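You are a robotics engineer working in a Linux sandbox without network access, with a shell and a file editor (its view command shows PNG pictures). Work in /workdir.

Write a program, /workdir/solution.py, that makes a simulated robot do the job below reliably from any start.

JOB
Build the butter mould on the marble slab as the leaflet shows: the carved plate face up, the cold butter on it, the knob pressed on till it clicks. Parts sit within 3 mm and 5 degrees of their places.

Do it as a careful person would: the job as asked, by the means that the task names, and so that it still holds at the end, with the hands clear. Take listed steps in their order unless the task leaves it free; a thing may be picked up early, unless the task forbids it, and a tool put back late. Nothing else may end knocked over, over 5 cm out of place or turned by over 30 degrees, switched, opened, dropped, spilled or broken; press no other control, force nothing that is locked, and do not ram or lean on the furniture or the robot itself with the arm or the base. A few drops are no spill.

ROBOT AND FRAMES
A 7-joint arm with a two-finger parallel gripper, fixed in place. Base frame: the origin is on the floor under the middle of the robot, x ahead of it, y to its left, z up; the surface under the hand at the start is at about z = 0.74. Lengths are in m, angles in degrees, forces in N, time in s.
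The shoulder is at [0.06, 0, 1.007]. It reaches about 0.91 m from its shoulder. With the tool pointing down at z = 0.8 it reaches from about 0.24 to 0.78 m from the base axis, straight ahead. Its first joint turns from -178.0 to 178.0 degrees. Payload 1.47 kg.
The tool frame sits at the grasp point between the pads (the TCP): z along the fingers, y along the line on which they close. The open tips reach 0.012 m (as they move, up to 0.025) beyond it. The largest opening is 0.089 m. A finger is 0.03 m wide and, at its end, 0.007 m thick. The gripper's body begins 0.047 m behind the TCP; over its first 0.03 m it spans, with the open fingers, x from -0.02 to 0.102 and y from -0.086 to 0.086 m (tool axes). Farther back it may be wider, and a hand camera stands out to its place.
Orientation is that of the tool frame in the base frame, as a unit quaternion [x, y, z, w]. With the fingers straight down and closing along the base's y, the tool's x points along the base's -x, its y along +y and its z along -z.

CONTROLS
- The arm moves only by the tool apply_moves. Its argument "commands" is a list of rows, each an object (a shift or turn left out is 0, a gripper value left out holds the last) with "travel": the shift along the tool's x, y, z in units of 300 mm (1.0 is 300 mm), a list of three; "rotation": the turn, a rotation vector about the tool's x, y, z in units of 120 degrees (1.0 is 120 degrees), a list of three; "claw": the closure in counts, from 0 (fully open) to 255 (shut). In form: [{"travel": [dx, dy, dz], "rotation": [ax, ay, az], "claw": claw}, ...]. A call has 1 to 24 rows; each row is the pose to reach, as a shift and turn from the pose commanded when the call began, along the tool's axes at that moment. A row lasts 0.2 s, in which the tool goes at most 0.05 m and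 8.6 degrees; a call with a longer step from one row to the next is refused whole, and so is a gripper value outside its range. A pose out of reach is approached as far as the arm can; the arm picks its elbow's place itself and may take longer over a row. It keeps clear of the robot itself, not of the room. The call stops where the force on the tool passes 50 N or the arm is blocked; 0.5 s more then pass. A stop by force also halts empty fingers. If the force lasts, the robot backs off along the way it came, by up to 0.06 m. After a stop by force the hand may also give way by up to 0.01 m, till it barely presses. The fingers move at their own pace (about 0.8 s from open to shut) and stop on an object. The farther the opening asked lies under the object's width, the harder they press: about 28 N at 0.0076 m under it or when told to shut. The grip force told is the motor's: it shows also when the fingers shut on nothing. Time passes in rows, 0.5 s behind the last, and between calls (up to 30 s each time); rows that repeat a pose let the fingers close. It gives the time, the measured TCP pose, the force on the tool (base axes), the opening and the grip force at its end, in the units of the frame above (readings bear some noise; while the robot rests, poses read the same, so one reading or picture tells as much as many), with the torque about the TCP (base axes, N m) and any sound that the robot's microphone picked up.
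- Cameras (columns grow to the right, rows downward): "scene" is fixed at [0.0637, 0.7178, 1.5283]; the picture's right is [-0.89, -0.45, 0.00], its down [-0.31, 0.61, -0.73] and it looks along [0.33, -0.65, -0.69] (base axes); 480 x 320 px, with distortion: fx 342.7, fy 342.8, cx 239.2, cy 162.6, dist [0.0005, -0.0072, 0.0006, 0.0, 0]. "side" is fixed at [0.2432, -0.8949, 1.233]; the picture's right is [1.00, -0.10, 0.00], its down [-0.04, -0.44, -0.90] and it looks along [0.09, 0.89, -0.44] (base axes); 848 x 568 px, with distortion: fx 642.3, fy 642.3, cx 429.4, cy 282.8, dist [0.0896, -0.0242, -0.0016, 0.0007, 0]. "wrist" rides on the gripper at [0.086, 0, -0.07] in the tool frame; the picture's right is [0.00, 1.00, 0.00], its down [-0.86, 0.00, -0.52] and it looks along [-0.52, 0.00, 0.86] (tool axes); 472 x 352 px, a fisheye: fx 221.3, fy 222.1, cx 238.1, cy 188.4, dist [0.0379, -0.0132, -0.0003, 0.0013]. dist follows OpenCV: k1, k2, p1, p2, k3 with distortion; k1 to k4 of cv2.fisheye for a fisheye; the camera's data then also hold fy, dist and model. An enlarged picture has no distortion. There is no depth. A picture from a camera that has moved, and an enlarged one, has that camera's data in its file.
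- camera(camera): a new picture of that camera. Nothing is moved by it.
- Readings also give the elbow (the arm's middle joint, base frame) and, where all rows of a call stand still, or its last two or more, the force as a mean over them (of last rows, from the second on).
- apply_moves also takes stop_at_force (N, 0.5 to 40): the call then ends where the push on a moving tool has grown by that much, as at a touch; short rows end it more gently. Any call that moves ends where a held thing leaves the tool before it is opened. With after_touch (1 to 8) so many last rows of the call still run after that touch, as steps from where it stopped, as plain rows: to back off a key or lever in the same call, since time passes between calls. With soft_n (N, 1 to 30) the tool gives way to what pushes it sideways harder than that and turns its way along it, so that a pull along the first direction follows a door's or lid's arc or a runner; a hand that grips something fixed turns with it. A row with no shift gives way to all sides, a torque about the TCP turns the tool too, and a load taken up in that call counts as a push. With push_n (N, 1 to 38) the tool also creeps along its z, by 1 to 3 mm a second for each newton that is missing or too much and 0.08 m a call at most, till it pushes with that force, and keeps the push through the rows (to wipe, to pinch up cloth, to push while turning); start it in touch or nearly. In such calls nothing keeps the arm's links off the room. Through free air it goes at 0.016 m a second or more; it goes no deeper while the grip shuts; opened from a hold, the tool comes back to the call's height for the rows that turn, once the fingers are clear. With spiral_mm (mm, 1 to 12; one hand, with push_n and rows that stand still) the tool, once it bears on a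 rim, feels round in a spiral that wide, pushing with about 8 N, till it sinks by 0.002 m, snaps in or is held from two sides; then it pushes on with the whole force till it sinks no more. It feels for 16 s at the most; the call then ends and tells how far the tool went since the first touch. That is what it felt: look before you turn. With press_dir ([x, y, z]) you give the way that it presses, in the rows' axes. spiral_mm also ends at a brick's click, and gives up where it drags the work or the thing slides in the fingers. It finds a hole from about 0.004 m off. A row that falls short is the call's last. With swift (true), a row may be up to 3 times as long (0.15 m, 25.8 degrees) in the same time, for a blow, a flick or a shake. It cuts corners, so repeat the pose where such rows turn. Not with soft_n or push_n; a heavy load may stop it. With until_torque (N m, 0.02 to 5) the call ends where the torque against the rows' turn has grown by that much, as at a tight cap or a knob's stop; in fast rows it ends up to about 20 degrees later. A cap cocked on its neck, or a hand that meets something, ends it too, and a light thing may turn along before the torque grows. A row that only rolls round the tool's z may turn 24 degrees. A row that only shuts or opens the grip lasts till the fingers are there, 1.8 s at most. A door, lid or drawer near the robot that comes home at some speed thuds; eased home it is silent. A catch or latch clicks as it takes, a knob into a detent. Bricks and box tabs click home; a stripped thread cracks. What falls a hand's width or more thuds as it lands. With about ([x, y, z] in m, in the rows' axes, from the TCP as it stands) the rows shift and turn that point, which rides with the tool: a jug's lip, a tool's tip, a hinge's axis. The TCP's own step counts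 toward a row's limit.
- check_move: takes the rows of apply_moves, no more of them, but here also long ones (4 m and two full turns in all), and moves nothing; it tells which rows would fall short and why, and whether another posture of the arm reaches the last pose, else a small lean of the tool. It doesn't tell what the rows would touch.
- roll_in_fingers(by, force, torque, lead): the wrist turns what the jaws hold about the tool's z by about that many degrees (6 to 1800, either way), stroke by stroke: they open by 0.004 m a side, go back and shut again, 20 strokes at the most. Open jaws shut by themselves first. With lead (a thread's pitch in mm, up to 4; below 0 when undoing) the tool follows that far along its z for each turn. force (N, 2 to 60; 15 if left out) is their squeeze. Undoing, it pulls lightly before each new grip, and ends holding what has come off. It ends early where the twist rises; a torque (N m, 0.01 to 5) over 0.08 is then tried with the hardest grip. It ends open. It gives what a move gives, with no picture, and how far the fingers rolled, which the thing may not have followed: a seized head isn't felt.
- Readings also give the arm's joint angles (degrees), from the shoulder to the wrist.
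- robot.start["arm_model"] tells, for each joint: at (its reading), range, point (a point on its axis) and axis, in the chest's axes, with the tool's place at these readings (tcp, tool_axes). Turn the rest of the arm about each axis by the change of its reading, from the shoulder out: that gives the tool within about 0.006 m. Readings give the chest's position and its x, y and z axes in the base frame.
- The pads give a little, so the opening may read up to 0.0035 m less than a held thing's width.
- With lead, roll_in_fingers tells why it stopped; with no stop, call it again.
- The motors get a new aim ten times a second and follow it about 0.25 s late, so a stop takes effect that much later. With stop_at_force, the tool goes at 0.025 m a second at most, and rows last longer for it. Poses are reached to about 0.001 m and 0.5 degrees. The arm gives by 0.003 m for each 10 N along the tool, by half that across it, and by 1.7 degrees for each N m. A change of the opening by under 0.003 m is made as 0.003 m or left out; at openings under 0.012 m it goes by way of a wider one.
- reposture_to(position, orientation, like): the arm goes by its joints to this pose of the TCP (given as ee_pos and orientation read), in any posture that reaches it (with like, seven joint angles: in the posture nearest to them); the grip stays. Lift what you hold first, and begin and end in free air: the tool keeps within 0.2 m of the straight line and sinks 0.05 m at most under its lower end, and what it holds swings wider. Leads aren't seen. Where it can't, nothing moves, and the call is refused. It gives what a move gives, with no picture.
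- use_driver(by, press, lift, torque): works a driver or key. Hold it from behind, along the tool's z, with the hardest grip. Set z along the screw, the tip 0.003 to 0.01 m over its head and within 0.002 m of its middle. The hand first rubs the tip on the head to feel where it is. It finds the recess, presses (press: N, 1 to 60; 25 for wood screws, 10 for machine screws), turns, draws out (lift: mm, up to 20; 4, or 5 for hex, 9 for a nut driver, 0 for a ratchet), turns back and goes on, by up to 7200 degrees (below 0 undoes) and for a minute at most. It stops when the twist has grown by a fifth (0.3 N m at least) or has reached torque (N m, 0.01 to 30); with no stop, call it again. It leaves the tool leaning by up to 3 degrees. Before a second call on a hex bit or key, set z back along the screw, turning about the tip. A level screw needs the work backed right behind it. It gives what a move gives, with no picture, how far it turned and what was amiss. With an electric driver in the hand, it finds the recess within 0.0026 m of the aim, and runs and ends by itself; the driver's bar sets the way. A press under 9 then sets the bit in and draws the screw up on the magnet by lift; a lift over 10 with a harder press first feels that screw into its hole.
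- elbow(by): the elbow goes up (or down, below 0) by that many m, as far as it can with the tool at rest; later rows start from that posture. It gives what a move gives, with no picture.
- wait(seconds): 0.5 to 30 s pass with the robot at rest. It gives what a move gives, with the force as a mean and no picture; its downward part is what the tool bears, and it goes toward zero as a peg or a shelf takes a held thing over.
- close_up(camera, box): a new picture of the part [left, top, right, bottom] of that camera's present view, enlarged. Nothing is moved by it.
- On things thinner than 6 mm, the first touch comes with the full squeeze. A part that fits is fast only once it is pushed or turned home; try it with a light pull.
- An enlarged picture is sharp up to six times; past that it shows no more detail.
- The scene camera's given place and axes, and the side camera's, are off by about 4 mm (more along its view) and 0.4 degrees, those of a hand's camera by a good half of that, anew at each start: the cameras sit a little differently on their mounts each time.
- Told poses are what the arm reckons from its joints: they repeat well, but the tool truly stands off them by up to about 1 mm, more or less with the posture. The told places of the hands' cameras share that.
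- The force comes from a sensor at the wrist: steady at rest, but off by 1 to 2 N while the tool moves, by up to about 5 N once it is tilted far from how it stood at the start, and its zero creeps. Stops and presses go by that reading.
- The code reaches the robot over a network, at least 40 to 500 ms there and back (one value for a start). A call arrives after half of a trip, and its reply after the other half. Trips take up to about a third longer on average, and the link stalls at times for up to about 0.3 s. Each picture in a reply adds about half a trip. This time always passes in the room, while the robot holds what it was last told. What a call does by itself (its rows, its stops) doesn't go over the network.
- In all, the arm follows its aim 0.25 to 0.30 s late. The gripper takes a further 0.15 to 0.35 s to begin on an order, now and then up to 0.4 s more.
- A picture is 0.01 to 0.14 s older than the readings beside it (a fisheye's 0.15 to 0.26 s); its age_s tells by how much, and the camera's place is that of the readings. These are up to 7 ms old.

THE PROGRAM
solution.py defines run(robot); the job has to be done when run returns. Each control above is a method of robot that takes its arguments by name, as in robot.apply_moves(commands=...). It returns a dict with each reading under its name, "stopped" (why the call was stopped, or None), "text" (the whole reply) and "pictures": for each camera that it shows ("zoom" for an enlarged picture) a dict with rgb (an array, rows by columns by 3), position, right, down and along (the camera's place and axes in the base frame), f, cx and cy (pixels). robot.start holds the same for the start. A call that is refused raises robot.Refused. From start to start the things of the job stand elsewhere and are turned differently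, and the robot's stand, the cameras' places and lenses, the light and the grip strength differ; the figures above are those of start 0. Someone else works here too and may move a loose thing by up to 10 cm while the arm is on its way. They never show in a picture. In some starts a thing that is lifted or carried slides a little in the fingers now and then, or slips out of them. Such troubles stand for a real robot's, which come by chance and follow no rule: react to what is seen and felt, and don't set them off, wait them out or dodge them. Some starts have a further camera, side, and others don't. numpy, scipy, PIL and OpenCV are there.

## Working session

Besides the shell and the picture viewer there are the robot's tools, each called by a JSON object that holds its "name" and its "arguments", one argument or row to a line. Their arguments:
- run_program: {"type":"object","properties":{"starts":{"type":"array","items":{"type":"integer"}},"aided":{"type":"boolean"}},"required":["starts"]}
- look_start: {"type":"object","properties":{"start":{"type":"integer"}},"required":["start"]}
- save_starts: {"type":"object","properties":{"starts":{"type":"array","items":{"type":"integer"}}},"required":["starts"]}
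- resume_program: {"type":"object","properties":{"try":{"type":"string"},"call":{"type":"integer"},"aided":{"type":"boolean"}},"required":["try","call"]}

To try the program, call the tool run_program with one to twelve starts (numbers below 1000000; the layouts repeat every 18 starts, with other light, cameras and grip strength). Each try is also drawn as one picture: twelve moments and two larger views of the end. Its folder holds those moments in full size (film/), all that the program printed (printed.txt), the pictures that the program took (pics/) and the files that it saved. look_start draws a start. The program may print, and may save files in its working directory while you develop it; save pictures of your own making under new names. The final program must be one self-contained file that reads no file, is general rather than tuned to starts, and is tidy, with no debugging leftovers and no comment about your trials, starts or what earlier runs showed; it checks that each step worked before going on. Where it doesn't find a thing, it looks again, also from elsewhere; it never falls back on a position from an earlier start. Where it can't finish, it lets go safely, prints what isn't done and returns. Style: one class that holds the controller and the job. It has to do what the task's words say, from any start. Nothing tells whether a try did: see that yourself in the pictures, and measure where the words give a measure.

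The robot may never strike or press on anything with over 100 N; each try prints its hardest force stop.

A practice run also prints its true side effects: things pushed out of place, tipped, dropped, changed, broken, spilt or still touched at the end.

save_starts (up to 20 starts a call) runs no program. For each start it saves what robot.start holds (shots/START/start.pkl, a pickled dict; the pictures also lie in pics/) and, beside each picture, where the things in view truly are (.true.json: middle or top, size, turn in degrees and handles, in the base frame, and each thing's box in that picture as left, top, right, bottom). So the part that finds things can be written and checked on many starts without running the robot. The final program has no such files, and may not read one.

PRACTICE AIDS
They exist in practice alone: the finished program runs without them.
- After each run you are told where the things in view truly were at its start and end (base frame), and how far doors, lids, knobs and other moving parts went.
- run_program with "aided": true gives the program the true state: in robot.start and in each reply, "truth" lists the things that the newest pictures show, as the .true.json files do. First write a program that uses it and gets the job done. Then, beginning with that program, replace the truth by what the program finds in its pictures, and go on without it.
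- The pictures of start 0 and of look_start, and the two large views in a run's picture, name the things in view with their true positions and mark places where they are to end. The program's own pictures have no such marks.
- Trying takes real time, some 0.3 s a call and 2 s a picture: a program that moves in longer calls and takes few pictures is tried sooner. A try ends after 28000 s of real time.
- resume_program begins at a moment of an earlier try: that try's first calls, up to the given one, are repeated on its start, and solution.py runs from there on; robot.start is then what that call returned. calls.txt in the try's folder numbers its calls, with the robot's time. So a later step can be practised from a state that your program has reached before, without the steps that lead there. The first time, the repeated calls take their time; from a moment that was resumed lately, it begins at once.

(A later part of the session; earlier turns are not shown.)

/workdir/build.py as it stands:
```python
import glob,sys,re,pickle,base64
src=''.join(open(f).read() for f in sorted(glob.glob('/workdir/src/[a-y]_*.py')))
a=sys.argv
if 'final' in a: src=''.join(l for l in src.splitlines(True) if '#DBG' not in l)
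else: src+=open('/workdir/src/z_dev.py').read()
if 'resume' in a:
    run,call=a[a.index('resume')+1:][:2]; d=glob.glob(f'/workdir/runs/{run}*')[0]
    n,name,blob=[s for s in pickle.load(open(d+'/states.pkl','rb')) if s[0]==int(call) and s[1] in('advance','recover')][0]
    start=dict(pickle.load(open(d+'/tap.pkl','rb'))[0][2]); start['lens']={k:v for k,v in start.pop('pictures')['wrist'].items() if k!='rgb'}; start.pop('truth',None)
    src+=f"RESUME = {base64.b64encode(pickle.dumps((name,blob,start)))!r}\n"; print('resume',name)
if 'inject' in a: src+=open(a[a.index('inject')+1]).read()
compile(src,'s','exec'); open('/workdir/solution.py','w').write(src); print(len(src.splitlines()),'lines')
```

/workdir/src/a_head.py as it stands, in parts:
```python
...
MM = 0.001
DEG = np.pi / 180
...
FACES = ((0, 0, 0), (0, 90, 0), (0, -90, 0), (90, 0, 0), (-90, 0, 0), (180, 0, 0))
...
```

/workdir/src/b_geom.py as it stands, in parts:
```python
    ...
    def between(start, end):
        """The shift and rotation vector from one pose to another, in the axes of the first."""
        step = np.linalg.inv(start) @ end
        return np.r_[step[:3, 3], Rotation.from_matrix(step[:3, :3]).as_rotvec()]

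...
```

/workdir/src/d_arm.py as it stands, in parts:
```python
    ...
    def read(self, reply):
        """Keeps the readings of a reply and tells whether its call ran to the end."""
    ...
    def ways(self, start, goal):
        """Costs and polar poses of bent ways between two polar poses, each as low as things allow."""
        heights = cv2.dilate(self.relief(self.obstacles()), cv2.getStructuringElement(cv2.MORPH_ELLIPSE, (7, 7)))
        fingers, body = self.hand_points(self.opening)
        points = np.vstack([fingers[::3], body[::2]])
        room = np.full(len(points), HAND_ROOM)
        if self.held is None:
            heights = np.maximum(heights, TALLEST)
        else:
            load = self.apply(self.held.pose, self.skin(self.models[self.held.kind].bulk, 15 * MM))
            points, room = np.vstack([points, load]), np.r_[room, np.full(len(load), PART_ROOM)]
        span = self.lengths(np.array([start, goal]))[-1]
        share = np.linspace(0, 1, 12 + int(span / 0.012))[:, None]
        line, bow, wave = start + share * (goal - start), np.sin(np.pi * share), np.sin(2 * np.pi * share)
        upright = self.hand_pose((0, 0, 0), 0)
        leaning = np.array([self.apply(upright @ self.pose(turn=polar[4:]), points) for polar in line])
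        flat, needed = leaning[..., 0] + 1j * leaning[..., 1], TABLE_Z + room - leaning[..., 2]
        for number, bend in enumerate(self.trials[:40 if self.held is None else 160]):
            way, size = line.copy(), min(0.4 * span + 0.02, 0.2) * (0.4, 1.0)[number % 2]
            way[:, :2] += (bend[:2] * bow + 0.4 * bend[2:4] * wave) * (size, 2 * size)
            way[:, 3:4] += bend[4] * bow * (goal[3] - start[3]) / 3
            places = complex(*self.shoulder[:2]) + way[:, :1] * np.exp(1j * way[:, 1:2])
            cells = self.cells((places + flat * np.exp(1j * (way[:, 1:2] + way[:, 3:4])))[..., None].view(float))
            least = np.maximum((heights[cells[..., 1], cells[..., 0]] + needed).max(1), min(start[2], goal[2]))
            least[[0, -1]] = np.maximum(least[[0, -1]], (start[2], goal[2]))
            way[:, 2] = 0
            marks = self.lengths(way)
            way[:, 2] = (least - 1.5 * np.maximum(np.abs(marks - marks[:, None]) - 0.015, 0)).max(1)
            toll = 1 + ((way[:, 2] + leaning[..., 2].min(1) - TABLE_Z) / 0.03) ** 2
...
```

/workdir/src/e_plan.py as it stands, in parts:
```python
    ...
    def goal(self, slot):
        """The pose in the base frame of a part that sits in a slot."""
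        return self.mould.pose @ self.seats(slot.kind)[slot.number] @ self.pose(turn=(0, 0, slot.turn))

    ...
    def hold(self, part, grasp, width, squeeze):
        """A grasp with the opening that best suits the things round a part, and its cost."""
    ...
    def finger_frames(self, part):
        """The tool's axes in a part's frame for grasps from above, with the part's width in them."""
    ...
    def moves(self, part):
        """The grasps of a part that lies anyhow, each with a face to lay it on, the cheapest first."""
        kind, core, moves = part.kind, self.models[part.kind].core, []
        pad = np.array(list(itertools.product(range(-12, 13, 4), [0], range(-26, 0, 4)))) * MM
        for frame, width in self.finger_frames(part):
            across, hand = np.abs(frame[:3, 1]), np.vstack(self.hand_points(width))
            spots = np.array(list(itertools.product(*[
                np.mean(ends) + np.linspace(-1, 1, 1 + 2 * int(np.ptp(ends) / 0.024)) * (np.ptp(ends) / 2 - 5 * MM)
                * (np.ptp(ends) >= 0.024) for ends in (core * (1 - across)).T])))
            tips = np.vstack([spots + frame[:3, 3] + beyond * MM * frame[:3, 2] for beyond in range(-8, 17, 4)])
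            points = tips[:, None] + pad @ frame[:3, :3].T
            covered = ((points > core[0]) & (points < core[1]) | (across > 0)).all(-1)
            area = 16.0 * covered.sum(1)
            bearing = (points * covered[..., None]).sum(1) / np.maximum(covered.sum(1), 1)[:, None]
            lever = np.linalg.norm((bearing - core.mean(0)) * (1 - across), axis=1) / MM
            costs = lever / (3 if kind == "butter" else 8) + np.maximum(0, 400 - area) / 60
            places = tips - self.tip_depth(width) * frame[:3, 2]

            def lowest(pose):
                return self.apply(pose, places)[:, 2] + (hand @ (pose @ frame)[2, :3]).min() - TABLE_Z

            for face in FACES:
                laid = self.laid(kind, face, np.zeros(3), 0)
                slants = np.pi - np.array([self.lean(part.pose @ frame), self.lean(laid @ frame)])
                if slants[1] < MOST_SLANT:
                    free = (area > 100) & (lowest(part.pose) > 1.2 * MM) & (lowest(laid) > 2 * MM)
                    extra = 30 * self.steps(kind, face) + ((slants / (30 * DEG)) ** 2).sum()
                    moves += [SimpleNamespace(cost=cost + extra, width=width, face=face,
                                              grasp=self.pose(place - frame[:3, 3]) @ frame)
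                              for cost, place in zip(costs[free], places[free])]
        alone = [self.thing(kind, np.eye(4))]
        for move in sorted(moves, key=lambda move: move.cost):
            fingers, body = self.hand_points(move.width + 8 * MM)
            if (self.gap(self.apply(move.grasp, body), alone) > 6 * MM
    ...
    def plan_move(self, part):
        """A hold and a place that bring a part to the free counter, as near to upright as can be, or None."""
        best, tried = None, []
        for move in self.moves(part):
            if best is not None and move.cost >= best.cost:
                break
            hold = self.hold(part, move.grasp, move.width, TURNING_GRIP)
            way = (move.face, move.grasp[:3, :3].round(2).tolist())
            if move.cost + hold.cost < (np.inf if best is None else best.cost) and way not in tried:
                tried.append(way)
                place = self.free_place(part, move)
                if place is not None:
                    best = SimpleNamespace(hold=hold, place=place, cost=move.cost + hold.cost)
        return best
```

```bash
cd /workdir && cat > ed.py <<'EOF'
import glob
def sub(old, new, count=1):
    hits=[f for f in sorted(glob.glob('/workdir/src/*.py')) if old in open(f).read()]
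    assert len(hits)==1, (hits, old)
    s=open(hits[0]).read(); assert count!=1 or s.count(old)==1, (s.count(old), old)
    open(hits[0],'w').write(s.replace(old,new))
def cut(a,b,new):
    hits=[f for f in sorted(glob.glob('/workdir/src/*.py')) if a in open(f).read()]
    assert len(hits)==1, (hits, a)
    s=open(hits[0]).read(); i=s.index(a); j=s.index(b,i+1) if b else len(s)
    open(hits[0],'w').write(s[:i]+new+s[j:])
EOF
python3 - <<'EOF'
from ed import *
sub("itertools.product(range(-12, 13, 4), [0], range(-26, 0, 4))","itertools.product(np.arange(-13.5, 15, 3), [0], np.arange(-25.5, 0, 3))")
sub("for beyond in range(-8, 17, 4)])","for beyond in depths])")
sub("""        for frame, width in self.finger_frames(part):
""","""        depths = np.arange(-8, 17, 1.5 if np.ptp(core, axis=0).min() < 15 * MM and kind != "end" else 3)
        for frame, width in self.finger_frames(part):
""")
sub("area = 16.0 * covered.sum(1)","area = 9.0 * covered.sum(1)")
sub("free = (area > 100) &","free = (area > 40) &")
sub("""            way = (move.face, move.grasp[:3, :3].round(2).tolist())
            if move.cost + hold.cost < (np.inf if best is None else best.cost) and way not in tried:
                tried.append(way)
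""","""            frame = move.grasp[:3, :3].round(2).tolist()
            if move.cost + hold.cost < (np.inf if best is None else best.cost) and frame not in tried[move.face]:
                tried[move.face].append(frame)
""")
sub("""        best, tried = None, []
        for move in self.moves(part):
            if best is not None and move.cost >= best.cost:
                break
""","""        best, tried = None, {face: [] for face in FACES}
        for move in self.moves(part):
            if best is not None and move.cost >= best.cost:
                break
            if len(tried[move.face]) == 4:
                continue
""")
sub("""        share = np.linspace(0, 1, 12 + int(span / 0.012))[:, None]
        line, bow, wave = start + share * (goal - start), np.sin(np.pi * share), np.sin(2 * np.pi * share)
""","""        share = np.linspace(0, 1, 12 + int(span / 0.012))[:, None]
        line = start + share * (goal - start)
        if max(np.linalg.norm(start[4:]), np.linalg.norm(goal[4:])) > 20 * DEG:
            fade = np.linspace(1, 0, 8, endpoint=False)[:, None]
            line[:, 4:] = 0
            line = np.vstack([line[0] + fade * (start - line[0]), line, line[-1] + fade[::-1] * (goal - line[-1])])
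            share = np.pad(share, ((8, 8), (0, 0)), mode="edge")
        bow, wave = np.sin(np.pi * share), np.sin(2 * np.pi * share)
""")
sub('''"""Costs and polar poses of bent ways between two polar poses, each as low as things allow."""''',
'''"""Costs and polar poses of bent ways between two polar poses, each as low as things allow.

        A hand that leans far is set upright for the way between.
        """''')
EOF
OMP_NUM_THREADS=1 python3 t11.py 0 14 & OMP_NUM_THREADS=1 python3 t11.py 1 14 > o1.txt; wait; cat o1.txt; python3 build.py
```

```text
15 block (90, 0, 0) r=0.40 gap=11: [37 w24 s45>45 up[-1  0  0] d7 1s] [6 w50 s60>30 up[0 0 1] d5 1s]
4 staple (90, 0, 0) r=0.56 gap=12: [66 w9 s15>15 up[0 1 0] d7 2s] [43 w9 s45>45 up[-1  0  0] d5 1s] [7 w14 s60>30 up[0 0 1] d2 1s]
6 block (180, 0, 0) r=0.29 gap=42: [35 w50 s45>45 up[1 0 0] d49 2s] [6 w50 s60>30 up[0 0 1] d4 1s]
11 knob (0, -90, 0) r=0.64 gap=54: [17 w34 s60>30 up[0 0 1] d3 1s]
10 plate (0, 90, 0) r=0.39 gap=41: [10 w50 s60>30 up[0 0 1] d38 1s]
8 plate (180, 0, 0) r=0.59 gap=5: [62 w50 s0>0 up[ 0  0 -1] d3 1s] [41 w50 s30>60 up[1 0 0] d22 1s] [11 w50 s60>30 up[0 0 1] d2 1s]
6 staple (90, 0, 0) r=0.37 gap=31: [42 w9 s30>60 up[-1  0  0] d7 2s] [7 w14 s60>30 up[0 0 1] d2 1s]
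17 staple (180, 0, 0) r=0.45 gap=30: [44 w14 s30>60 up[-1  0  0] d3 1s] [9 w14 s30>60 up[0 0 1] d3 2s]
1 butter (0, -90, 0) r=0.49 gap=20: [10 w47 s30>60 up[0 0 1] d7 1s]
9 staple (-90, 0, 0) r=0.38 gap=3: [44 w9 s30>60 up[1 0 0] d21 2s] [7 w14 s60>30 up[0 0 1] d1 1s]
4 block (90, 0, 0) r=0.43 gap=14: [37 w24 s45>45 up[-1  0  0] d7 1s] [6 w50 s60>30 up[0 0 1] d2 1s]
4 end (90, 0, 0) r=0.67 gap=83: [31 w60 s0>0 up[0 1 0] d2 1s] [11 w60 s30>60 up[0 0 1] d2 1s]
4 block (90, 0, 0) r=0.40 gap=28: [37 w24 s45>45 up[-1  0  0] d12 2s] [6 w50 s60>30 up[0 0 1] d2 1s]
17 knob (90, 0, 0) r=0.39 gap=17: [15 w34 s30>60 up[0 0 1] d15 1s]
8 knob (-90, 0, 0) r=0.44 gap=7: [15 w34 s30>60 up[0 0 1] d8 1s]
17 butter (90, 0, 0) r=0.42 gap=7: [36 w42 s30>60 up[1 0 0] d2 1s] [6 w47 s60>30 up[0 0 1] d2 1s]
10 end (0, -90, 0) r=0.58 gap=44: [9 w14 s30>60 up[0 0 1] d7 3s]
10 staple (0, 90, 0) r=0.68 gap=51: [7 w14 s60>30 up[0 0 1] d43 1s]
6 plate (180, 0, 0) r=0.56 gap=6: [41 w50 s30>60 up[-1  0  0] d4 1s] [10 w50 s60>30 up[0 0 1] d3 1s]
12 knob (90, 0, 0) r=0.48 gap=68: [12 w34 s30>60 up[0 0 1] d2 1s]
14 side (90, 0, 0) r=0.46 gap=91: [39 w66 s30>60 up[-1  0  0] d5 1s] [7 w18 s60>30 up[0 0 1] d2 1s]
17 side (90, 0, 0) r=0.42 gap=52: [37 w66 s45>45 up[1 0 0] d3 3s] [8 w18 s45>45 up[0 0 1] d3 2s]
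6 plate (180, 0, 0) r=0.56 gap=14: [62 w50 s0>0 up[ 0  0 -1] d5 2s] [43 w50 s30>60 up[-1  0  0] d2 4s] [10 w50 s60>30 up[0 0 1] d3 1s]
0 plate (90, 0, 0) r=0.44 gap=28: [36 w12 s45>45 up[-1  0  0] d6 3s] [19 w50 s60>30 up[0 0 1] d6 1s]
15 staple (-90, 0, 0) r=0.31 gap=35: [63 w9 s0>0 up[ 0 -1  0] d22 1s] [44 w9 s30>60 up[-1  0  0] d5 2s **R] [7 w14 s60>30 up[0 0 1] d4 1s]
14 staple (-90, 0, 0) r=0.29 gap=11: [42 w9 s30>60 up[-1  0  0] d11 2s] [7 w14 s60>30 up[0 0 1] d4 1s]
16 block (-90, 0, 0) r=0.38 gap=4: [37 w24 s45>45 up[1 0 0] d6 2s] [10 w50 s45>45 up[0 0 1] d34 1s]
17 side (0, -90, 0) r=0.36 gap=38: [8 w18 s60>30 up[0 0 1] d9 2s]
1837 lines
```

{"name": "run_program", "arguments": {
  "starts": [57,54,55,58,59,60],
  "aided": true
}}

```text
start 57: the program ran to its end; ended at 747 s after 443 calls; force stops 0; side effects: none; picture: runs/029_start57/film.png
truly, at the start (base frame, m): marble slab middle [0.446, 0.06, 0.761], turned 176.0 degrees; grooved side middle [0.332, 0.28, 0.773], turned 81.0 degrees; end board middle [0.563, 0.309, 0.773], turned -70.0 degrees; brass staple middle [0.411, -0.171, 0.752], turned -59.0 degrees; grooved side middle [0.577, 0.403, 0.773], turned 175.0 degrees; end board middle [0.458, 0.203, 0.773], turned -70.0 degrees; brass staple middle [0.343, -0.388, 0.756], turned -105.0 degrees; carved plate middle [0.31, -0.125, 0.746], turned 89.0 degrees; cold butter middle [0.669, -0.318, 0.761], turned 86.0 degrees; pressing block middle [0.538, -0.347, 0.756], turned 101.0 degrees; wooden knob middle [0.278, -0.237, 0.757], turned 69.0 degrees; leaflet middle [0.768, 0.017, 0.873], turned -77.0 degrees
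truly, at the end (base frame, m): marble slab middle [0.446, 0.06, 0.761], turned 176.0 degrees; grooved side middle [0.449, 0.095, 0.797], turned -4.0 degrees; end board middle [0.506, 0.056, 0.797], turned 176.0 degrees; brass staple middle [0.524, 0.054, 0.826], turned -5.0 degrees; grooved side middle [0.444, 0.025, 0.797], turned 176.0 degrees; end board middle [0.387, 0.064, 0.797], turned -4.0 degrees; brass staple middle [0.369, 0.066, 0.826], turned -5.0 degrees; carved plate middle [0.446, 0.06, 0.77], turned 176.0 degrees; cold butter middle [0.446, 0.06, 0.797], turned 176.0 degrees; pressing block middle [0.446, 0.06, 0.834], turned 176.0 degrees; wooden knob middle [0.446, 0.06, 0.859], turned 124.0 degrees; leaflet middle [0.768, 0.017, 0.873], turned -77.0 degrees; staple rest middle [0.46, -0.36, 0.751], turned -90.0 degrees
Looking again: the staple does not go in.
The butter mould is built.

start 54: the program ran to its end; ended at 654 s after 392 calls; force stops 0; side effects: none; picture: runs/029_start54/film.png
truly, at the start (base frame, m): marble slab middle [0.471, 0.11, 0.761], turned 80.0 degrees; grooved side middle [0.311, 0.238, 0.773], turned 108.0 degrees; end board middle [0.624, 0.295, 0.773], turned -79.0 degrees; brass staple middle [0.555, -0.272, 0.752], turned -127.0 degrees; grooved side middle [0.519, 0.47, 0.773], turned 9.0 degrees; end board middle [0.543, 0.371, 0.773], turned -54.0 degrees; brass staple middle [0.287, -0.132, 0.752], turned -89.0 degrees; carved plate middle [0.505, -0.133, 0.746], turned 128.0 degrees; cold butter middle [0.342, -0.405, 0.765], turned 58.0 degrees; pressing block middle [0.304, 0.046, 0.756], turned -73.0 degrees; wooden knob middle [0.279, -0.06, 0.757], turned -127.0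 degrees; staple rest middle [0.46, -0.26, 0.751], turned -90.0 degrees; butter tile middle [0.335, -0.32, 0.743], turned -86.0 degrees; leaflet middle [0.708, 0.039, 0.873], turned -84.0 degrees
truly, at the end (base frame, m): marble slab middle [0.471, 0.11, 0.761], turned 80.0 degrees; grooved side middle [0.436, 0.116, 0.797], turned 79.0 degrees; end board middle [0.481, 0.168, 0.797], turned 80.0 degrees; brass staple middle [0.456, 0.033, 0.826], turned -101.0 degrees; grooved side middle [0.505, 0.104, 0.797], turned -101.0 degrees; end board middle [0.46, 0.052, 0.797], turned -100.0 degrees; brass staple middle [0.485, 0.186, 0.826], turned -100.0 degrees; carved plate middle [0.471, 0.11, 0.77], turned 80.0 degrees; cold butter middle [0.471, 0.109, 0.797], turned 80.0 degrees; pressing block middle [0.471, 0.11, 0.834], turned -100.0 degrees; wooden knob middle [0.471, 0.11, 0.859], turned -107.0 degrees; leaflet middle [0.708, 0.039, 0.873], turned -84.0 degrees; staple rest middle [0.46, -0.26, 0.751], turned -90.0 degrees
Looking again: the plate is not where it was.
Looking again: the end is not seen in the fingers.
The butter mould is built.

start 55: the program ran to its end; ended at 1859 s after 976 calls; force stops 0; side effects: none; picture: runs/029_start55/film.png
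truly, at the start (base frame, m): marble slab middle [0.253, 0.358, 0.761], turned 126.0 degrees; grooved side middle [0.009, 0.518, 0.773], turned -60.0 degrees; end board middle [0.118, 0.72, 0.773], turned -6.0 degrees; brass staple middle [0.41, 0.435, 0.752], turned 176.0 degrees; grooved side middle [0.231, 0.617, 0.773], turned -137.0 degrees; end board middle [0.089, 0.644, 0.773], turned -58.0 degrees; brass staple middle [0.661, 0.308, 0.752], turned 57.0 degrees; carved plate middle [0.382, 0.118, 0.746], turned 142.0 degrees; cold butter middle [0.553, 0.098, 0.767], turned -150.0 degrees; pressing block middle [0.34, 0.573, 0.756], turned 114.0 degrees; wooden knob middle [0.512, 0.388, 0.757], turned -157.0 degrees
truly, at the end (base frame, m): marble slab middle [0.253, 0.358, 0.761], turned 126.0 degrees; grooved side middle [0.281, 0.379, 0.797], turned -54.0 degrees; end board middle [0.118, 0.72, 0.773], turned -6.0 degrees; brass staple middle [0.41, 0.435, 0.752], turned 176.0 degrees; grooved side middle [0.225, 0.338, 0.797], turned 126.0 degrees; end board middle [0.141, 0.552, 0.773], turned -52.0 degrees; brass staple middle [0.661, 0.308, 0.752], turned 57.0 degrees; carved plate middle [0.254, 0.358, 0.77], turned 126.0 degrees; cold butter middle [0.254, 0.359, 0.797], turned -54.0 degrees; pressing block middle [0.34, 0.573, 0.756], turned 114.0 degrees; wooden knob middle [0.512, 0.388, 0.757], turned -157.0 degrees; leaflet middle [0.437, 0.715, 0.873], turned -45.0 degrees; staple rest middle [0.58, 0.212, 0.751], turned -45.0 degrees
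Looking again: the tile has moved.
Looking again: the tile has moved.
Looking again: the tile has moved.
Looking again: the tile has moved.
Looking again: the tile has moved.
Looking again: the tile has moved.
Looking again: the tile has moved.
Looking again: the tile has moved.
Looking again: the tile has moved.
Looking again: the tile has moved.
Looking again: the tile has moved.
Looking again: the tile has moved.
Looking again: the tile has moved.
Looking again: the tile has moved.
Looking again: the tile has moved.
Looking again: the tile has moved.
Looking again: the tile has moved.
Looking again: the tile has moved.
Looking again: the tile has moved.
Looking again: the tile has moved.
Looking again: the tile has moved.
Looking again: the tile has moved.
Looking again: the tile has moved.
Looking again: the tile has moved.
Looking again: the tile has moved.
Looking again: the tile has moved.
Looking again: the tile has moved.
Looking again: the tile has moved.
Looking again: the tile has moved.
Looking again: the end slipped out of the fingers.
Not done: plate, butter, side, side, end, end, staple, staple, block, knob (the plate was not found).

start 58: the program ran to its end; ended at 920 s after 500 calls; force stops 0; side effects: none; picture: runs/029_start58/film.png
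truly, at the start (base frame, m): marble slab middle [0.463, 0.092, 0.761], turned -16.0 degrees; grooved side middle [0.426, 0.353, 0.773], turned -86.0 degrees; end board middle [0.63, 0.251, 0.773], turned -61.0 degrees; brass staple middle [0.642, -0.114, 0.752], turned -3.0 degrees; grooved side middle [0.338, 0.326, 0.773], turned -107.0 degrees; end board middle [0.51, 0.297, 0.773], turned -102.0 degrees; brass staple middle [0.552, -0.426, 0.752], turned -61.0 degrees; carved plate middle [0.393, -0.115, 0.746], turned -62.0 degrees; cold butter middle [0.3, -0.355, 0.765], turned 92.0 degrees; pressing block middle [0.517, -0.16, 0.756], turned -40.0 degrees; wooden knob middle [0.687, -0.345, 0.757], turned 109.0 degrees; leaflet middle [0.791, -0.035, 0.873], turned -89.0 degrees
truly, at the end (base frame, m): marble slab middle [0.463, 0.092, 0.761], turned -16.0 degrees; grooved side middle [0.474, 0.126, 0.797], turned -16.0 degrees; end board middle [0.407, 0.107, 0.797], turned -17.0 degrees; brass staple middle [0.539, 0.07, 0.826], turned -17.0 degrees; grooved side middle [0.454, 0.058, 0.797], turned 164.0 degrees; end board middle [0.521, 0.076, 0.797], turned 164.0 degrees; brass staple middle [0.389, 0.114, 0.826], turned 163.0 degrees; carved plate middle [0.463, 0.092, 0.77], turned -16.0 degrees; cold butter middle [0.464, 0.093, 0.797], turned 164.0 degrees; pressing block middle [0.465, 0.093, 0.834], turned -16.0 degrees; wooden knob middle [0.465, 0.093, 0.859], turned 156.0 degrees; leaflet middle [0.791, -0.035, 0.873], turned -89.0 degrees
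Looking again: the staple is not where it was.
Looking again: the staple does not go in.
The butter mould is built.

start 59: the program ran to its end; ended at 3058 s after 1458 calls; force stops 0; side effects: none; picture: runs/029_start59/film.png
truly, at the start (base frame, m): marble slab middle [0.55, 0.002, 0.761], turned -111.0 degrees; grooved side middle [0.367, 0.014, 0.773], turned 97.0 degrees; end board middle [0.589, 0.299, 0.773], turned -83.0 degrees; brass staple middle [0.473, -0.49, 0.756], turned -175.0 degrees; grooved side middle [0.431, 0.216, 0.773], turned 20.0 degrees; end board middle [0.591, 0.194, 0.773], turned -101.0 degrees; brass staple middle [0.676, -0.298, 0.752], turned 99.0 degrees; carved plate middle [0.477, -0.278, 0.746], turned 41.0 degrees; cold butter middle [0.351, -0.453, 0.761], turned 88.0 degrees; pressing block middle [0.756, -0.376, 0.756], turned -178.0 degrees; wooden knob middle [0.607, -0.202, 0.757], turned -143.0 degrees; butter tile middle [0.452, -0.441, 0.743], turned -81.0 degrees; staple rest middle [0.56, -0.41, 0.751], turned -90.0 degrees
truly, at the end (base frame, m): marble slab middle [0.55, 0.002, 0.761], turned -111.0 degrees; grooved side middle [0.518, 0.015, 0.797], turned 69.0 degrees; end board middle [0.529, -0.052, 0.797], turned -111.0 degrees; brass staple middle [0.578, 0.076, 0.826], turned -110.0 degrees; grooved side middle [0.583, -0.01, 0.797], turned -110.0 degrees; end board middle [0.571, 0.058, 0.797], turned -111.0 degrees; brass staple middle [0.523, -0.07, 0.826], turned 70.0 degrees; carved plate middle [0.55, 0.002, 0.77], turned 69.0 degrees; cold butter middle [0.551, 0.003, 0.797], turned 70.0 degrees; pressing block middle [0.756, -0.376, 0.756], turned -178.0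 degrees; wooden knob middle [0.607, -0.202, 0.757], turned -143.0 degrees; leaflet middle [0.871, -0.103, 0.873], turned -86.0 degrees
Looking again: the side slipped out of the fingers.
Looking again: the side is not where it was.
Looking again: the way to the side is not free.
Looking again: the way to the side is not free.
Looking again: the way to the side is not free.
Looking again: the way to the side is not free.
Looking again: the way to the side is not free.
Looking again: the way to the side is not free.
Looking again: the way to the side is not free.
Looking again: the way to the side is not free.
Looking again: the way to the side is not free.
Looking again: the way to the side is not free.
Looking again: the way to the side is not free.
Looking again: the side slipped out of the fingers.
Looking again: the side slipped out of the fingers.
Looking again: the way to the block is not free.
Looking again: the way to the block is not free.
Looking again: the way to the block is not free.
Looking again: the way to the block is not free.
Looking again: the way to the block is not free.
Looking again: the way to the block is not free.
Looking again: the way to the block is not free.
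Looking again: the way to the block is not free.
Looking again: the way to the block is not free.
Looking again: the way to the block is not free.
Looking again: the way to the block is not free.
Looking again: the way to the block is not free.
Looking again: the way to the block is not free.
Looking again: the way to the block is not free.
Looking again: the way to the block is not free.
Looking again: the way to the block is not free.
Looking again: the way to the block is not free.
Looking again: the way to the block is not free.
Looking again: the way to the block is not free.
Looking again: the way to the block is not free.
Looking again: the way to the block is not free.
Looking again: the way to the block is not free.
Looking again: the way to the block is not free.
Looking again: the way to the block is not free.
Looking again: the way to the block is not free.
Looking again: the way to the block is not free.
Looking again: the way to the block is not free.
Looking again: the way to the block is not free.
Looking again: the way to the block is not free.
Looking again: the way to the block is not free.
Not done: block, knob (too many steps failed).

start 60: the program ran to its end; ended at 487 s after 288 calls; force stops 0; side effects: none; picture: runs/029_start60/film.png
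truly, at the start (base frame, m): marble slab middle [0.514, -0.004, 0.761], turned 90.0 degrees; grooved side middle [0.547, 0.339, 0.773], turned 180.0 degrees; end board middle [0.475, 0.24, 0.773], turned -111.0 degrees; brass staple middle [0.344, -0.207, 0.752], turned 105.0 degrees; grooved side middle [0.342, 0.189, 0.773], turned 103.0 degrees; end board middle [0.467, 0.187, 0.773], turned -93.0 degrees; brass staple middle [0.637, -0.311, 0.752], turned 113.0 degrees; carved plate middle [0.525, -0.252, 0.746], turned -178.0 degrees; cold butter middle [0.35, -0.38, 0.766], turned 173.0 degrees; pressing block middle [0.36, -0.048, 0.756], turned -131.0 degrees; wooden knob middle [0.66, -0.14, 0.757], turned -30.0 degrees; butter tile middle [0.403, -0.369, 0.743], turned -103.0 degrees; staple rest middle [0.51, -0.41, 0.751], turned -90.0 degrees
truly, at the end (base frame, m): marble slab middle [0.514, -0.004, 0.761], turned 90.0 degrees; grooved side middle [0.55, -0.004, 0.797], turned -90.0 degrees; end board middle [0.514, -0.063, 0.797], turned -90.0 degrees; brass staple middle [0.515, -0.082, 0.826], turned 91.0 degrees; grooved side middle [0.479, -0.004, 0.797], turned 90.0 degrees; end board middle [0.513, 0.056, 0.797], turned -89.0 degrees; brass staple middle [0.514, 0.074, 0.826], turned -89.0 degrees; carved plate middle [0.514, -0.003, 0.77], turned -90.0 degrees; cold butter middle [0.515, -0.005, 0.797], turned -90.0 degrees; pressing block middle [0.516, -0.004, 0.834], turned -90.0 degrees; wooden knob middle [0.516, -0.004, 0.859], turned 0.0 degrees; leaflet middle [0.825, -0.074, 0.873], turned -95.0 degrees
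The butter mould is built.
```

```bash
cd /workdir && F='grep -v -e review -e " mould " -e " held " -e " grip " -e " refit "'; echo 55; grep -m3 "review tile" runs/029_start55/log.txt; grep -m2 -e "locate" runs/029_start55/log.txt; awk '/slipped/{p=1} p' runs/029_start55/log.txt | cut -c1-170 | head -40; echo 59;  awk '/slipped/{p=1} p' runs/029_start59/log.txt | grep -v -e review -e member| cut -c1-170 | head -36; grep -m1 -A8 "PLAN block" runs/029_start59/log.txt | cut -c1-150; tail -qn1 runs/029*/log.txt
```

```text
55
  38   review tile 90 0.371 0.322
  58   review tile 89 0.349 0.322
  81   review tile 88 0.351 0.322
  47 locate tile 0.74/120 0.41/6 0.34/-38 0.32/-27 0.37/-8 0.39/-6 0.41/10 0.29/-47 0.34/-22 0.38/-6 0.49/54
  56 located tile 0.375 559 [425.14 23.65 785.11] [-0.02 1.00 0.06]
 794 INTERRUPTED the end slipped out of the fingers
 804 elbow [40.1, 0.7, 44.8, 118.2, -0.5, 61.2, -128.5] None
 805   review rest 138 0.885 0.467
 805   review staple 6 0.317 0.506
 805   review block 529 0.88 0.291
 805   review staple 302 0.878 0.334
 805   review knob 63 0.823 0.388
 805   review end 321 0.864 0.302
 805   review tile 168 0.688 0.461
 809 elbow [22.1, -4.2, 43.9, 119.8, 3.3, 63.5, -42.1] None
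 814 elbow [39.2, -20.3, 14.4, 136.2, 5.6, 63.4, 123.6] None
 815   member plate 71 0.582 2.08 0.14
 815 locate plate 0.79/34 0.44/15 0.56/45 0.42/11 0.39/-3 0.54/53 0.47/19 0.50/36 0.43/13
 821 elbow [55.1, 29.2, 36.3, 93.7, -18.9, 63.2, -30.4] None
 824 elbow [43.0, 19.9, 46.2, 108.7, -16.6, 58.2, -120.3] None
 825 located plate 0.365 299 [136.68 550.97 785.35] [1.00 0.00 -0.01]
 829 elbow [41.0, -11.2, 28.8, 129.1, 6.1, 60.9, -85.1] None
 834 locate plate 0.77/27 0.52/31 0.56/25 0.52/33 0.52/33 0.50/27 0.55/21 0.58/38 0.58/57
 840 elbow [19.8, 17.0, 44.2, 112.0, -14.3, 56.4, -31.4] None
 843 elbow [0.5, 5.5, 61.1, 124.9, -5.8, 52.5, -127.1] None
 844 located plate 0.337 321 [328.87 399.91 763.28] [0.03 0.99 -0.16]
 846 elbow [21.1, 10.7, 66.5, 114.8, -11.3, 61.4, -154.4] None
 849 elbow [57.3, 22.1, 37.8, 96.7, -14.5, 66.4, -73.3] None
 854 locate plate 0.72/17 0.31/-45 0.46/28 0.48/38 0.48/38 0.46/29 0.48/38 0.50/44 0.53/65 0.52/60
 862 elbow [54.5, 18.5, 33.3, 110.0, -12.3, 54.9, -123.6] None
 863 located plate 0.352 353 [145.92 557.40 755.29] [1.00 -0.01 -0.04]
 871 locate plate 0.73/15 0.51/46 0.49/34 0.48/31 0.45/15 0.47/19 0.49/31 0.46/28 0.47/24
 879 located plate 0.299 326 [299.84 440.16 746.25] [0.11 0.86 0.50]
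 883 elbow [34.1, -9.5, 44.1, 127.8, 8.0, 59.2, -87.0] None
 886 elbow [31.7, 7.1, 40.5, 113.8, -5.3, 60.9, 3.9] None
 889 locate plate 0.67/11 0.56/22 0.65/39 0.52/52 0.61/28 0.69/74 0.77/73 0.66/52 0.50/26
 893 elbow [16.6, 15.1, 42.5, 109.0, -12.1, 60.4, 50.7] None
 896 elbow [22.2, 15.3, 43.0, 109.0, -12.1, 60.3, -33.4] None
 899 elbow [3.5, 2.2, 58.9, 122.3, -2.5, 56.4, -129.5] None
 900 located plate 0.295 135 [305.73 390.30 771.43] [0.14 -0.62 -0.77]
 913 elbow [57.4, 22.9, 20.3, 72.8, 3.9, 87.2, -97.8] None
 935 locate plate 0.71/19 0.31/-44 0.49/40 0.49/39 0.49/39 0.44/18 0.46/29 0.50/48 0.49/41 0.51/47
 943 located plate 0.415 313 [137.21 550.77 791.76] [-1.00 -0.00 0.01]
 951 locate plate 0.71/16 0.57/50 0.49/31 0.53/46 0.56/49 0.46/21 0.48/28 0.45/18 0.49/33
 959 located plate 0.356 325 [299.98 442.92 760.52] [0.01 -0.98 -0.22]
59
 119 INTERRUPTED the side slipped out of the fingers
 138 locate side 0.24/-72 0.40/2 0.30/-54 0.87/291 0.87/288 0.88/292 0.88/293 0.55/72 0.64/145 0.58/81 0.64/147
 146 located side 0.935 588 [432.21 176.22 749.12] [-0.00 1.00 -0.00]
 146 locate plate 0.91/48 0.52/22 0.58/19 0.43/11 0.65/30 0.49/22 0.56/34 0.49/15 0.47/14
 150 elbow [40.7, 23.1, -37.8, 97.7, 15.3, 64.5, -52.6] None
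 153 elbow [12.1, 18.9, -10.1, 98.5, 3.7, 62.9, 40.0] None
 156 located plate 0.314 336 [585.23 49.67 797.73] [0.09 0.98 0.15]
 164 locate plate 0.80/75 0.55/35 0.63/47 0.59/37 0.69/66 0.57/35 0.61/30 0.57/42 0.53/35
 172 locate plate 0.85/90 0.58/38 0.48/23 0.56/34 0.50/26 0.48/21 0.61/46 0.51/26 0.55/27
 180 located plate 0.875 188 [548.45 1.71 773.91] [0.02 -0.01 1.00]
 180 MOVE side 7.4 [-0.00 0.00 82.20 180.00 0.00 0.00] 0.036 [0.00 0.00 1.00] [445.00 -245.00]
 183 refit side 0.935 [-0.66 0.11 -0.72 -0.01 0.65 0.04]
 185 refit side 0.935 [-0.45 -0.45 -0.09 -0.07 0.14 -0.06]
 189 grip 17.9 28.1
 190 held 0.891 [-0.07 0.94 -0.17 -0.02 0.02 -0.03]
 195 held 0.926 [0.38 -0.79 0.80 0.14 -0.41 0.03]
 197 stopped stopped in row 7: the force on the tool changed by [0.4454, -0.2446, 0.8222] [-0.1, 0.4, -1.1]
 197 put down [0.41 -0.10 0.63 -0.15 -0.08 -0.34] [-0.1, 0.4, -1.1]
 200 refit side 0.941 [0.22 -0.39 0.15 0.05 0.02 -0.20]
 200 MOVE butter 0.167 [-0.00 0.00 31.25 0.00 180.00 0.00] 0.065 [0.00 0.00 1.00] [445.00 350.00]
 204 refit butter 0.928 [0.16 0.24 -0.16 -0.05 -0.19 0.15]
 206 refit butter 0.79 [1.37 -0.05 1.01 0.11 -1.79 0.45]
 210 grip 44.8 6
 211 held 0.85 [-2.60 0.53 0.73 -0.05 1.09 -0.04]
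 216 held 0.89 [1.06 1.06 -0.18 -0.10 0.35 0.22]
 218 stopped stopped in row 7: the force on the tool changed by [0.4462, 0.3515, 0.7722] [0.1, 0.5, -1.5]
 218 put down [-0.05 -0.10 1.45 0.04 -0.04 0.29] [0.1, 0.5, -1.5]
 221 refit butter 0.936 [0.66 -0.77 0.24 0.10 -0.17 0.14]
 221 PLAN plate 0.000689 [0.00 0.00 25.12 180.00 0.00 0.00] 0.068 0 0
 227 refit plate 0.825 [2.21 -1.50 0.69 1.22 -2.06 -0.24]
 229 refit plate 0.848 [-0.31 0.31 -0.85 -0.03 0.58 -0.10]
 233 grip 50.2 13.2
 234 held 0.918 [-2.31 0.73 -4.59 -0.04 3.03 -0.03]
 238 held 0.909 [0.27 -0.11 0.09 -0.14 -0.04 0.18]
 238 mould 0.902 [0.34 0.21 0.05 -0.02 0.06 0.04]
 241 stopped stopped in row 3: the force on the tool changed by [0.5498, 0.0016, 0.7935] [0.3, 0.3, 0.7]
 856 PLAN block 3.19 [-9.77 0.00 40.79 175.73 0.00 38.96] 0.068 0 0
 858   review rest 84 0.885 0.313
 858   review block 140 0.939 0.346
 858   review tile 68 0.823 0.349
 858   review knob 57 0.76 0.347
 859 no route [0.74 -0.38 0.84]
 859 INTERRUPTED the way to the block is not free
 868   review rest 456 0.905 0.306
 868   review block 536 0.88 0.303
cpu 53
cpu 292
cpu 50
cpu 62
cpu 289
cpu 39
```

```bash
cd /workdir && echo 57; awk '/PLAN staple/{p=1} p' runs/029_start57/log.txt | grep -v -e review -e " mould " -e stopped | cut -c1-130 | head -60; echo 58;  awk '/staple is not where/{p=1} p' runs/029_start58/log.txt | grep -v -e review -e " mould " -e stopped -e member | cut -c1-130 | head -75
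```

```text
57
 210 PLAN staple 0.028 [0.00 0.00 37.12 180.00 0.00 0.00] 0.032 1 180
 216 refit staple 0.927 [-0.87 -0.99 -2.25 -0.38 0.29 0.05]
 218 refit staple 0.933 [-1.61 -0.37 -1.60 -0.25 1.84 -0.19]
 220 refit staple 0.891 [-4.00 0.41 -3.33 -0.48 1.04 0.30]
 224 grip 13.6 9.2
 225 held 0.854 [1.73 1.30 2.17 -0.03 0.44 0.07]
 230 held 0.886 [1.29 -0.28 0.75 0.01 -0.72 0.18]
 233 lowered 9 0.495 13.3 [0.9, -0.1, 0.7]
 234 lowered 9 0.606 13.2 [0.9, 0.0, 1.1]
 236 held 0.901 [0.01 -0.31 0.09 0.01 0.31 0.06]
 238 lowered 9 0.551 13.5 [0.2, -0.4, 1.2]
 239 lowered 9 0.464 13.3 [0.6, -0.3, 1.0]
 241 held 0.904 [-0.21 0.17 -0.11 -0.00 -0.07 -0.02]
 243 lowered 9 0.423 13.2 [0.2, 0.0, 1.0]
 244 lowered 9 0.622 13 [0.6, -0.1, 0.6]
 246 held 0.875 [-0.22 -1.12 -0.45 0.04 0.83 -0.12]
 248 lowered 9 1.35 13.1 [0.7, -0.1, 0.6]
 249 lowered 9 1.63 12.8 [0.2, -0.3, 1.1]
 251 held 0.9 [0.54 1.03 0.71 -0.03 -0.36 0.07]
 253 lowered 9.5 1.52 13.6 [0.6, -0.3, 1.0]
 254 lowered 9.5 1.73 13.4 [0.4, -0.5, 1.3]
 256 held 0.891 [-1.58 -1.12 -1.96 0.04 1.03 -0.02]
 258 lowered 7.5 1.53 12.3 [0.7, -0.4, 1.4]
 259 lowered 7.5 1.84 12 [0.6, 0.1, 1.2]
 261 held 0.888 [0.35 -0.13 0.88 0.01 -0.10 -0.00]
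 263 lowered 8.5 1.68 12.7 [0.8, -0.5, 1.0]
 264 lowered 8.5 1.67 12.5 [0.6, 0.0, 0.9]
 266 held 0.909 [0.57 1.33 0.60 -0.03 -0.58 0.11]
 268 lowered 9 0.298 13.2 [0.6, -0.4, 1.2]
 269 lowered 9 0.387 13 [0.4, -0.1, 1.2]
 271 held 0.903 [0.27 0.05 0.28 -0.00 -0.21 -0.09]
 273 lowered 9 0.997 13.2 [0.6, -0.3, 1.0]
 274 lowered 9 1.56 13 [0.8, -0.4, 0.8]
 276 held 0.891 [0.57 -0.14 0.47 0.00 -0.05 -0.00]
 278 lowered 9.5 0.729 13.2 [1.0, -0.5, 1.0]
 279 lowered 9.5 0.621 13.2 [1.1, -0.3, 1.5]
 281 held 0.877 [-2.11 -1.12 -2.06 0.04 1.80 0.02]
 283 lowered 8 1.77 12.3 [0.8, 0.0, 0.9]
 284 lowered 8 2.27 12 [0.8, 0.1, 0.7]
 286 held 0.885 [0.41 -0.04 0.82 0.00 -0.16 0.01]
 288 lowered 9 1.51 12.6 [1.0, -0.1, 0.8]
 289 lowered 9 1.71 12.6 [0.9, -0.4, 1.3]
 291 held 0.901 [0.90 1.14 0.80 -0.04 -0.75 0.03]
 292 INTERRUPTED the staple does not go in
 294 held 0.844 [1.17 0.21 0.85 -0.01 -1.27 -0.20]
 298 held 0.894 [1.58 -0.59 2.54 0.02 -1.47 -0.16]
 300 put down [-0.63 -0.75 -1.41 -0.39 0.29 0.20] [0.8, -0.2, 0.7]
 303 refit staple 0.937 [0.19 -1.11 -1.59 -0.12 0.14 0.22]
 321   member plate 0 0 0.263 -0.153
 321   member butter 273 0.912 0.427 0.124
 321   member side 601 0.895 0.56 -0.459
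 321   member side 610 0.881 0.402 -0.0798
 321   member end 179 0.844 0.539 -0.00329
 321   member end 178 0.812 0.353 0.736
 321 PLAN staple 0.00489 [-0.00 -0.00 37.12 0.00 180.00 0.00] 0.032 0 180
 327 refit staple 0.931 [1.94 0.39 -0.45 -0.06 -0.51 0.05]
 329 refit staple 0.934 [0.52 -0.10 -0.08 0.10 -0.15 0.01]
 333 grip 14 10.9
 334 held 0.84 [-0.78 0.05 0.46 -0.00 -0.06 -0.01]
 339 held 0.912 [1.60 0.52 -1.14 -0.01 -0.97 0.26]
58
 228 INTERRUPTED the staple is not where it was
 238 locate staple 0.00/-129 0.84/141 0.86/134 0.81/127 0.83/131 0.80/117 0.82/130 0.86/133 0.82/122 0.82/134 0.69/93
 246 located staple 0.87 425 [598.15 -490.70 752.92] [-0.00 0.00 -1.00]
 246 PLAN staple 2.47 [0.00 0.00 37.12 180.00 0.00 0.00] 0.032 0 180
 252 refit staple 0.921 [-0.89 0.89 -2.03 0.90 0.07 0.14]
 254 refit staple 0.931 [-0.73 -0.15 -0.59 -1.14 0.42 -0.04]
 258 grip 14 11.8
 259 held 0.882 [0.94 1.56 1.09 -0.04 -0.81 -0.12]
 263 held 0.907 [-1.08 -0.32 -1.02 0.01 0.92 0.22]
 266 lowered 7 0.435 6.14 [0.5, -0.3, -1.2]
 270 inspect staple 0.932 [-0.00 -0.31 0.14 0.03 -0.85 -0.35]
 270 BUILT staple 0.579 0.144 False
 270 MOVE staple 44.8 [-2.08 0.00 -5.62 46.59 0.00 173.87] 0.032 [-1.00 0.00 0.00] [455.83 -483.85]
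 275 refit staple 0.919 [0.58 0.10 0.60 -0.29 -0.54 0.02]
 277 refit staple 0.922 [0.29 -0.04 -0.02 0.14 0.30 0.01]
 281 grip 14 17.8
 282 held 0.874 [-0.36 0.66 -0.10 -0.00 -0.02 0.17]
 286 elbow [-24.1, 69.1, -17.8, 50.5, -35.5, 92.4, 123.5] None
 288 held 0.876 [3.06 -0.64 2.03 0.06 -0.35 -0.10]
 290 put down [2.50 -0.02 -0.08 0.05 -0.20 -0.09] [0.8, -0.2, -0.2]
 293 refit staple 0.924 [2.41 -0.22 -0.06 0.05 0.12 0.01]
 293 MOVE staple 6.6 [-6.83 0.00 32.33 0.00 150.00 0.00] 0.032 [0.00 0.00 1.00] [410.00 -490.10]
 298 elbow [-86.6, 51.7, 17.3, 78.0, 45.8, 76.2, -125.1] None
 299 refit staple 0.846 [-1.43 -0.58 -1.84 0.19 -0.09 0.20]
 301 refit staple 0.898 [0.32 0.14 0.06 0.06 -0.10 -0.00]
 305 grip 14 17.6
 306 held 0.873 [-1.09 -0.74 0.26 0.07 0.19 -0.06]
 310 held 0.926 [2.75 0.33 -0.83 -0.08 -0.28 -0.01]
 312 put down [-0.04 0.02 0.20 -0.00 -0.09 -0.07] [0.9, -0.1, -0.4]
 315 refit staple 0.912 [8.82 -0.13 -5.13 -0.67 -2.14 -0.08]
 315 PLAN staple 0.0537 [-0.00 -0.00 37.12 0.00 180.00 0.00] 0.032 1 0
 320 refit staple 0.852 [-4.88 -0.01 -2.69 0.90 -1.37 0.37]
 322 refit staple 0.897 [1.96 0.46 0.24 -0.33 -1.57 -0.69]
 326 grip 13.7 8.1
 327 held 0.808 [0.09 -0.55 1.51 0.01 0.18 0.05]
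 332 held 0.887 [-2.04 -0.87 3.02 0.02 1.66 0.31]
 335 lowered 11.5 0.392 13.9 [0.8, -0.1, -0.3]
 336 lowered 11.5 0.489 13.8 [-0.6, -0.1, 3.6]
 338 held 0.874 [-0.90 0.19 0.36 -0.00 0.47 0.07]
 340 lowered 11.5 0.816 13.8 [-0.1, 0.6, 0.5]
 341 lowered 11.5 0.82 13.7 [-1.0, -0.3, 3.6]
 343 held 0.862 [0.49 -0.19 -0.60 0.01 -0.58 -0.00]
 345 lowered 11 0.48 13.4 [1.0, 0.2, -0.8]
 346 lowered 11 0.451 13.3 [-0.5, -0.1, 3.4]
 348 held 0.871 [1.06 1.44 -1.19 -0.04 -0.92 -0.14]
 350 lowered 9.5 1.03 12.6 [0.3, 0.3, 0.2]
 351 lowered 9.5 0.75 12.5 [0.3, 0.1, -0.2]
 353 held 0.873 [-1.20 -1.65 1.17 0.05 0.98 0.11]
 355 lowered 11 0.57 13.3 [0.2, 0.2, 0.3]
 356 lowered 11 0.594 13.2 [-0.8, -0.2, 4.1]
 358 held 0.838 [-1.45 0.10 1.13 0.00 0.82 -0.18]
 360 lowered 12.5 0.344 13.7 [0.5, 0.0, 0.5]
 361 lowered 12.5 0.372 13.6 [0.1, 0.0, 2.4]
 363 held 0.871 [-2.07 0.25 2.38 -0.00 1.33 -0.33]
 365 lowered 15 0.727 14.3 [0.5, -0.5, -0.9]
 366 lowered 15 1.01 15.1 [0.4, 0.1, -1.1]
 368 held 0.871 [-0.78 -0.05 0.82 0.00 0.37 -0.01]
 370 lowered 16 0.239 15.8 [0.6, 0.6, -1.5]
 372 held 0.872 [0.18 0.19 -0.06 -0.01 -0.01 0.03]
 374 lowered 15.5 0.785 16 [0.5, -0.2, -1.3]
 376 held 0.859 [0.26 0.28 -0.76 -0.01 -0.41 -0.04]
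 378 lowered 15 1.31 15.1 [0.7, 0.3, -1.6]
 380 held 0.867 [-0.04 -0.19 0.47 0.00 0.46 0.10]
 382 lowered 15.5 0.773 15.4 [0.6, 0.6, -1.1]
 384 held 0.865 [0.20 -0.13 0.20 -0.00 0.09 0.00]
 386 lowered 15.5 1.2 15.6 [0.6, 0.1, -1.7]
 388 held 0.868 [0.36 0.02 -0.67 -0.00 -0.38 -0.12]
 389 INTERRUPTED the staple does not go in
 391 held 0.889 [0.73 -0.47 -1.59 0.02 -0.86 -0.10]
 394 held 0.878 [-0.84 0.33 1.86 -0.00 0.79 0.43]
 396 put down [-0.35 -0.13 -0.29 -0.03 0.03 -0.07] [0.6, 0.3, -0.6]
 399 refit staple 0.935 [-0.80 0.27 -0.55 0.09 0.16 -0.36]
 411 elbow [-23.7, -21.3, 27.4, 135.3, 10.5, 64.0, 119.7] None
 418 PLAN staple 0.00646 [-0.00 -0.00 37.12 0.00 180.00 0.00] 0.032 1 0
 423 refit staple 0.934 [-0.09 -0.14 0.04 0.11 0.29 0.00]
```

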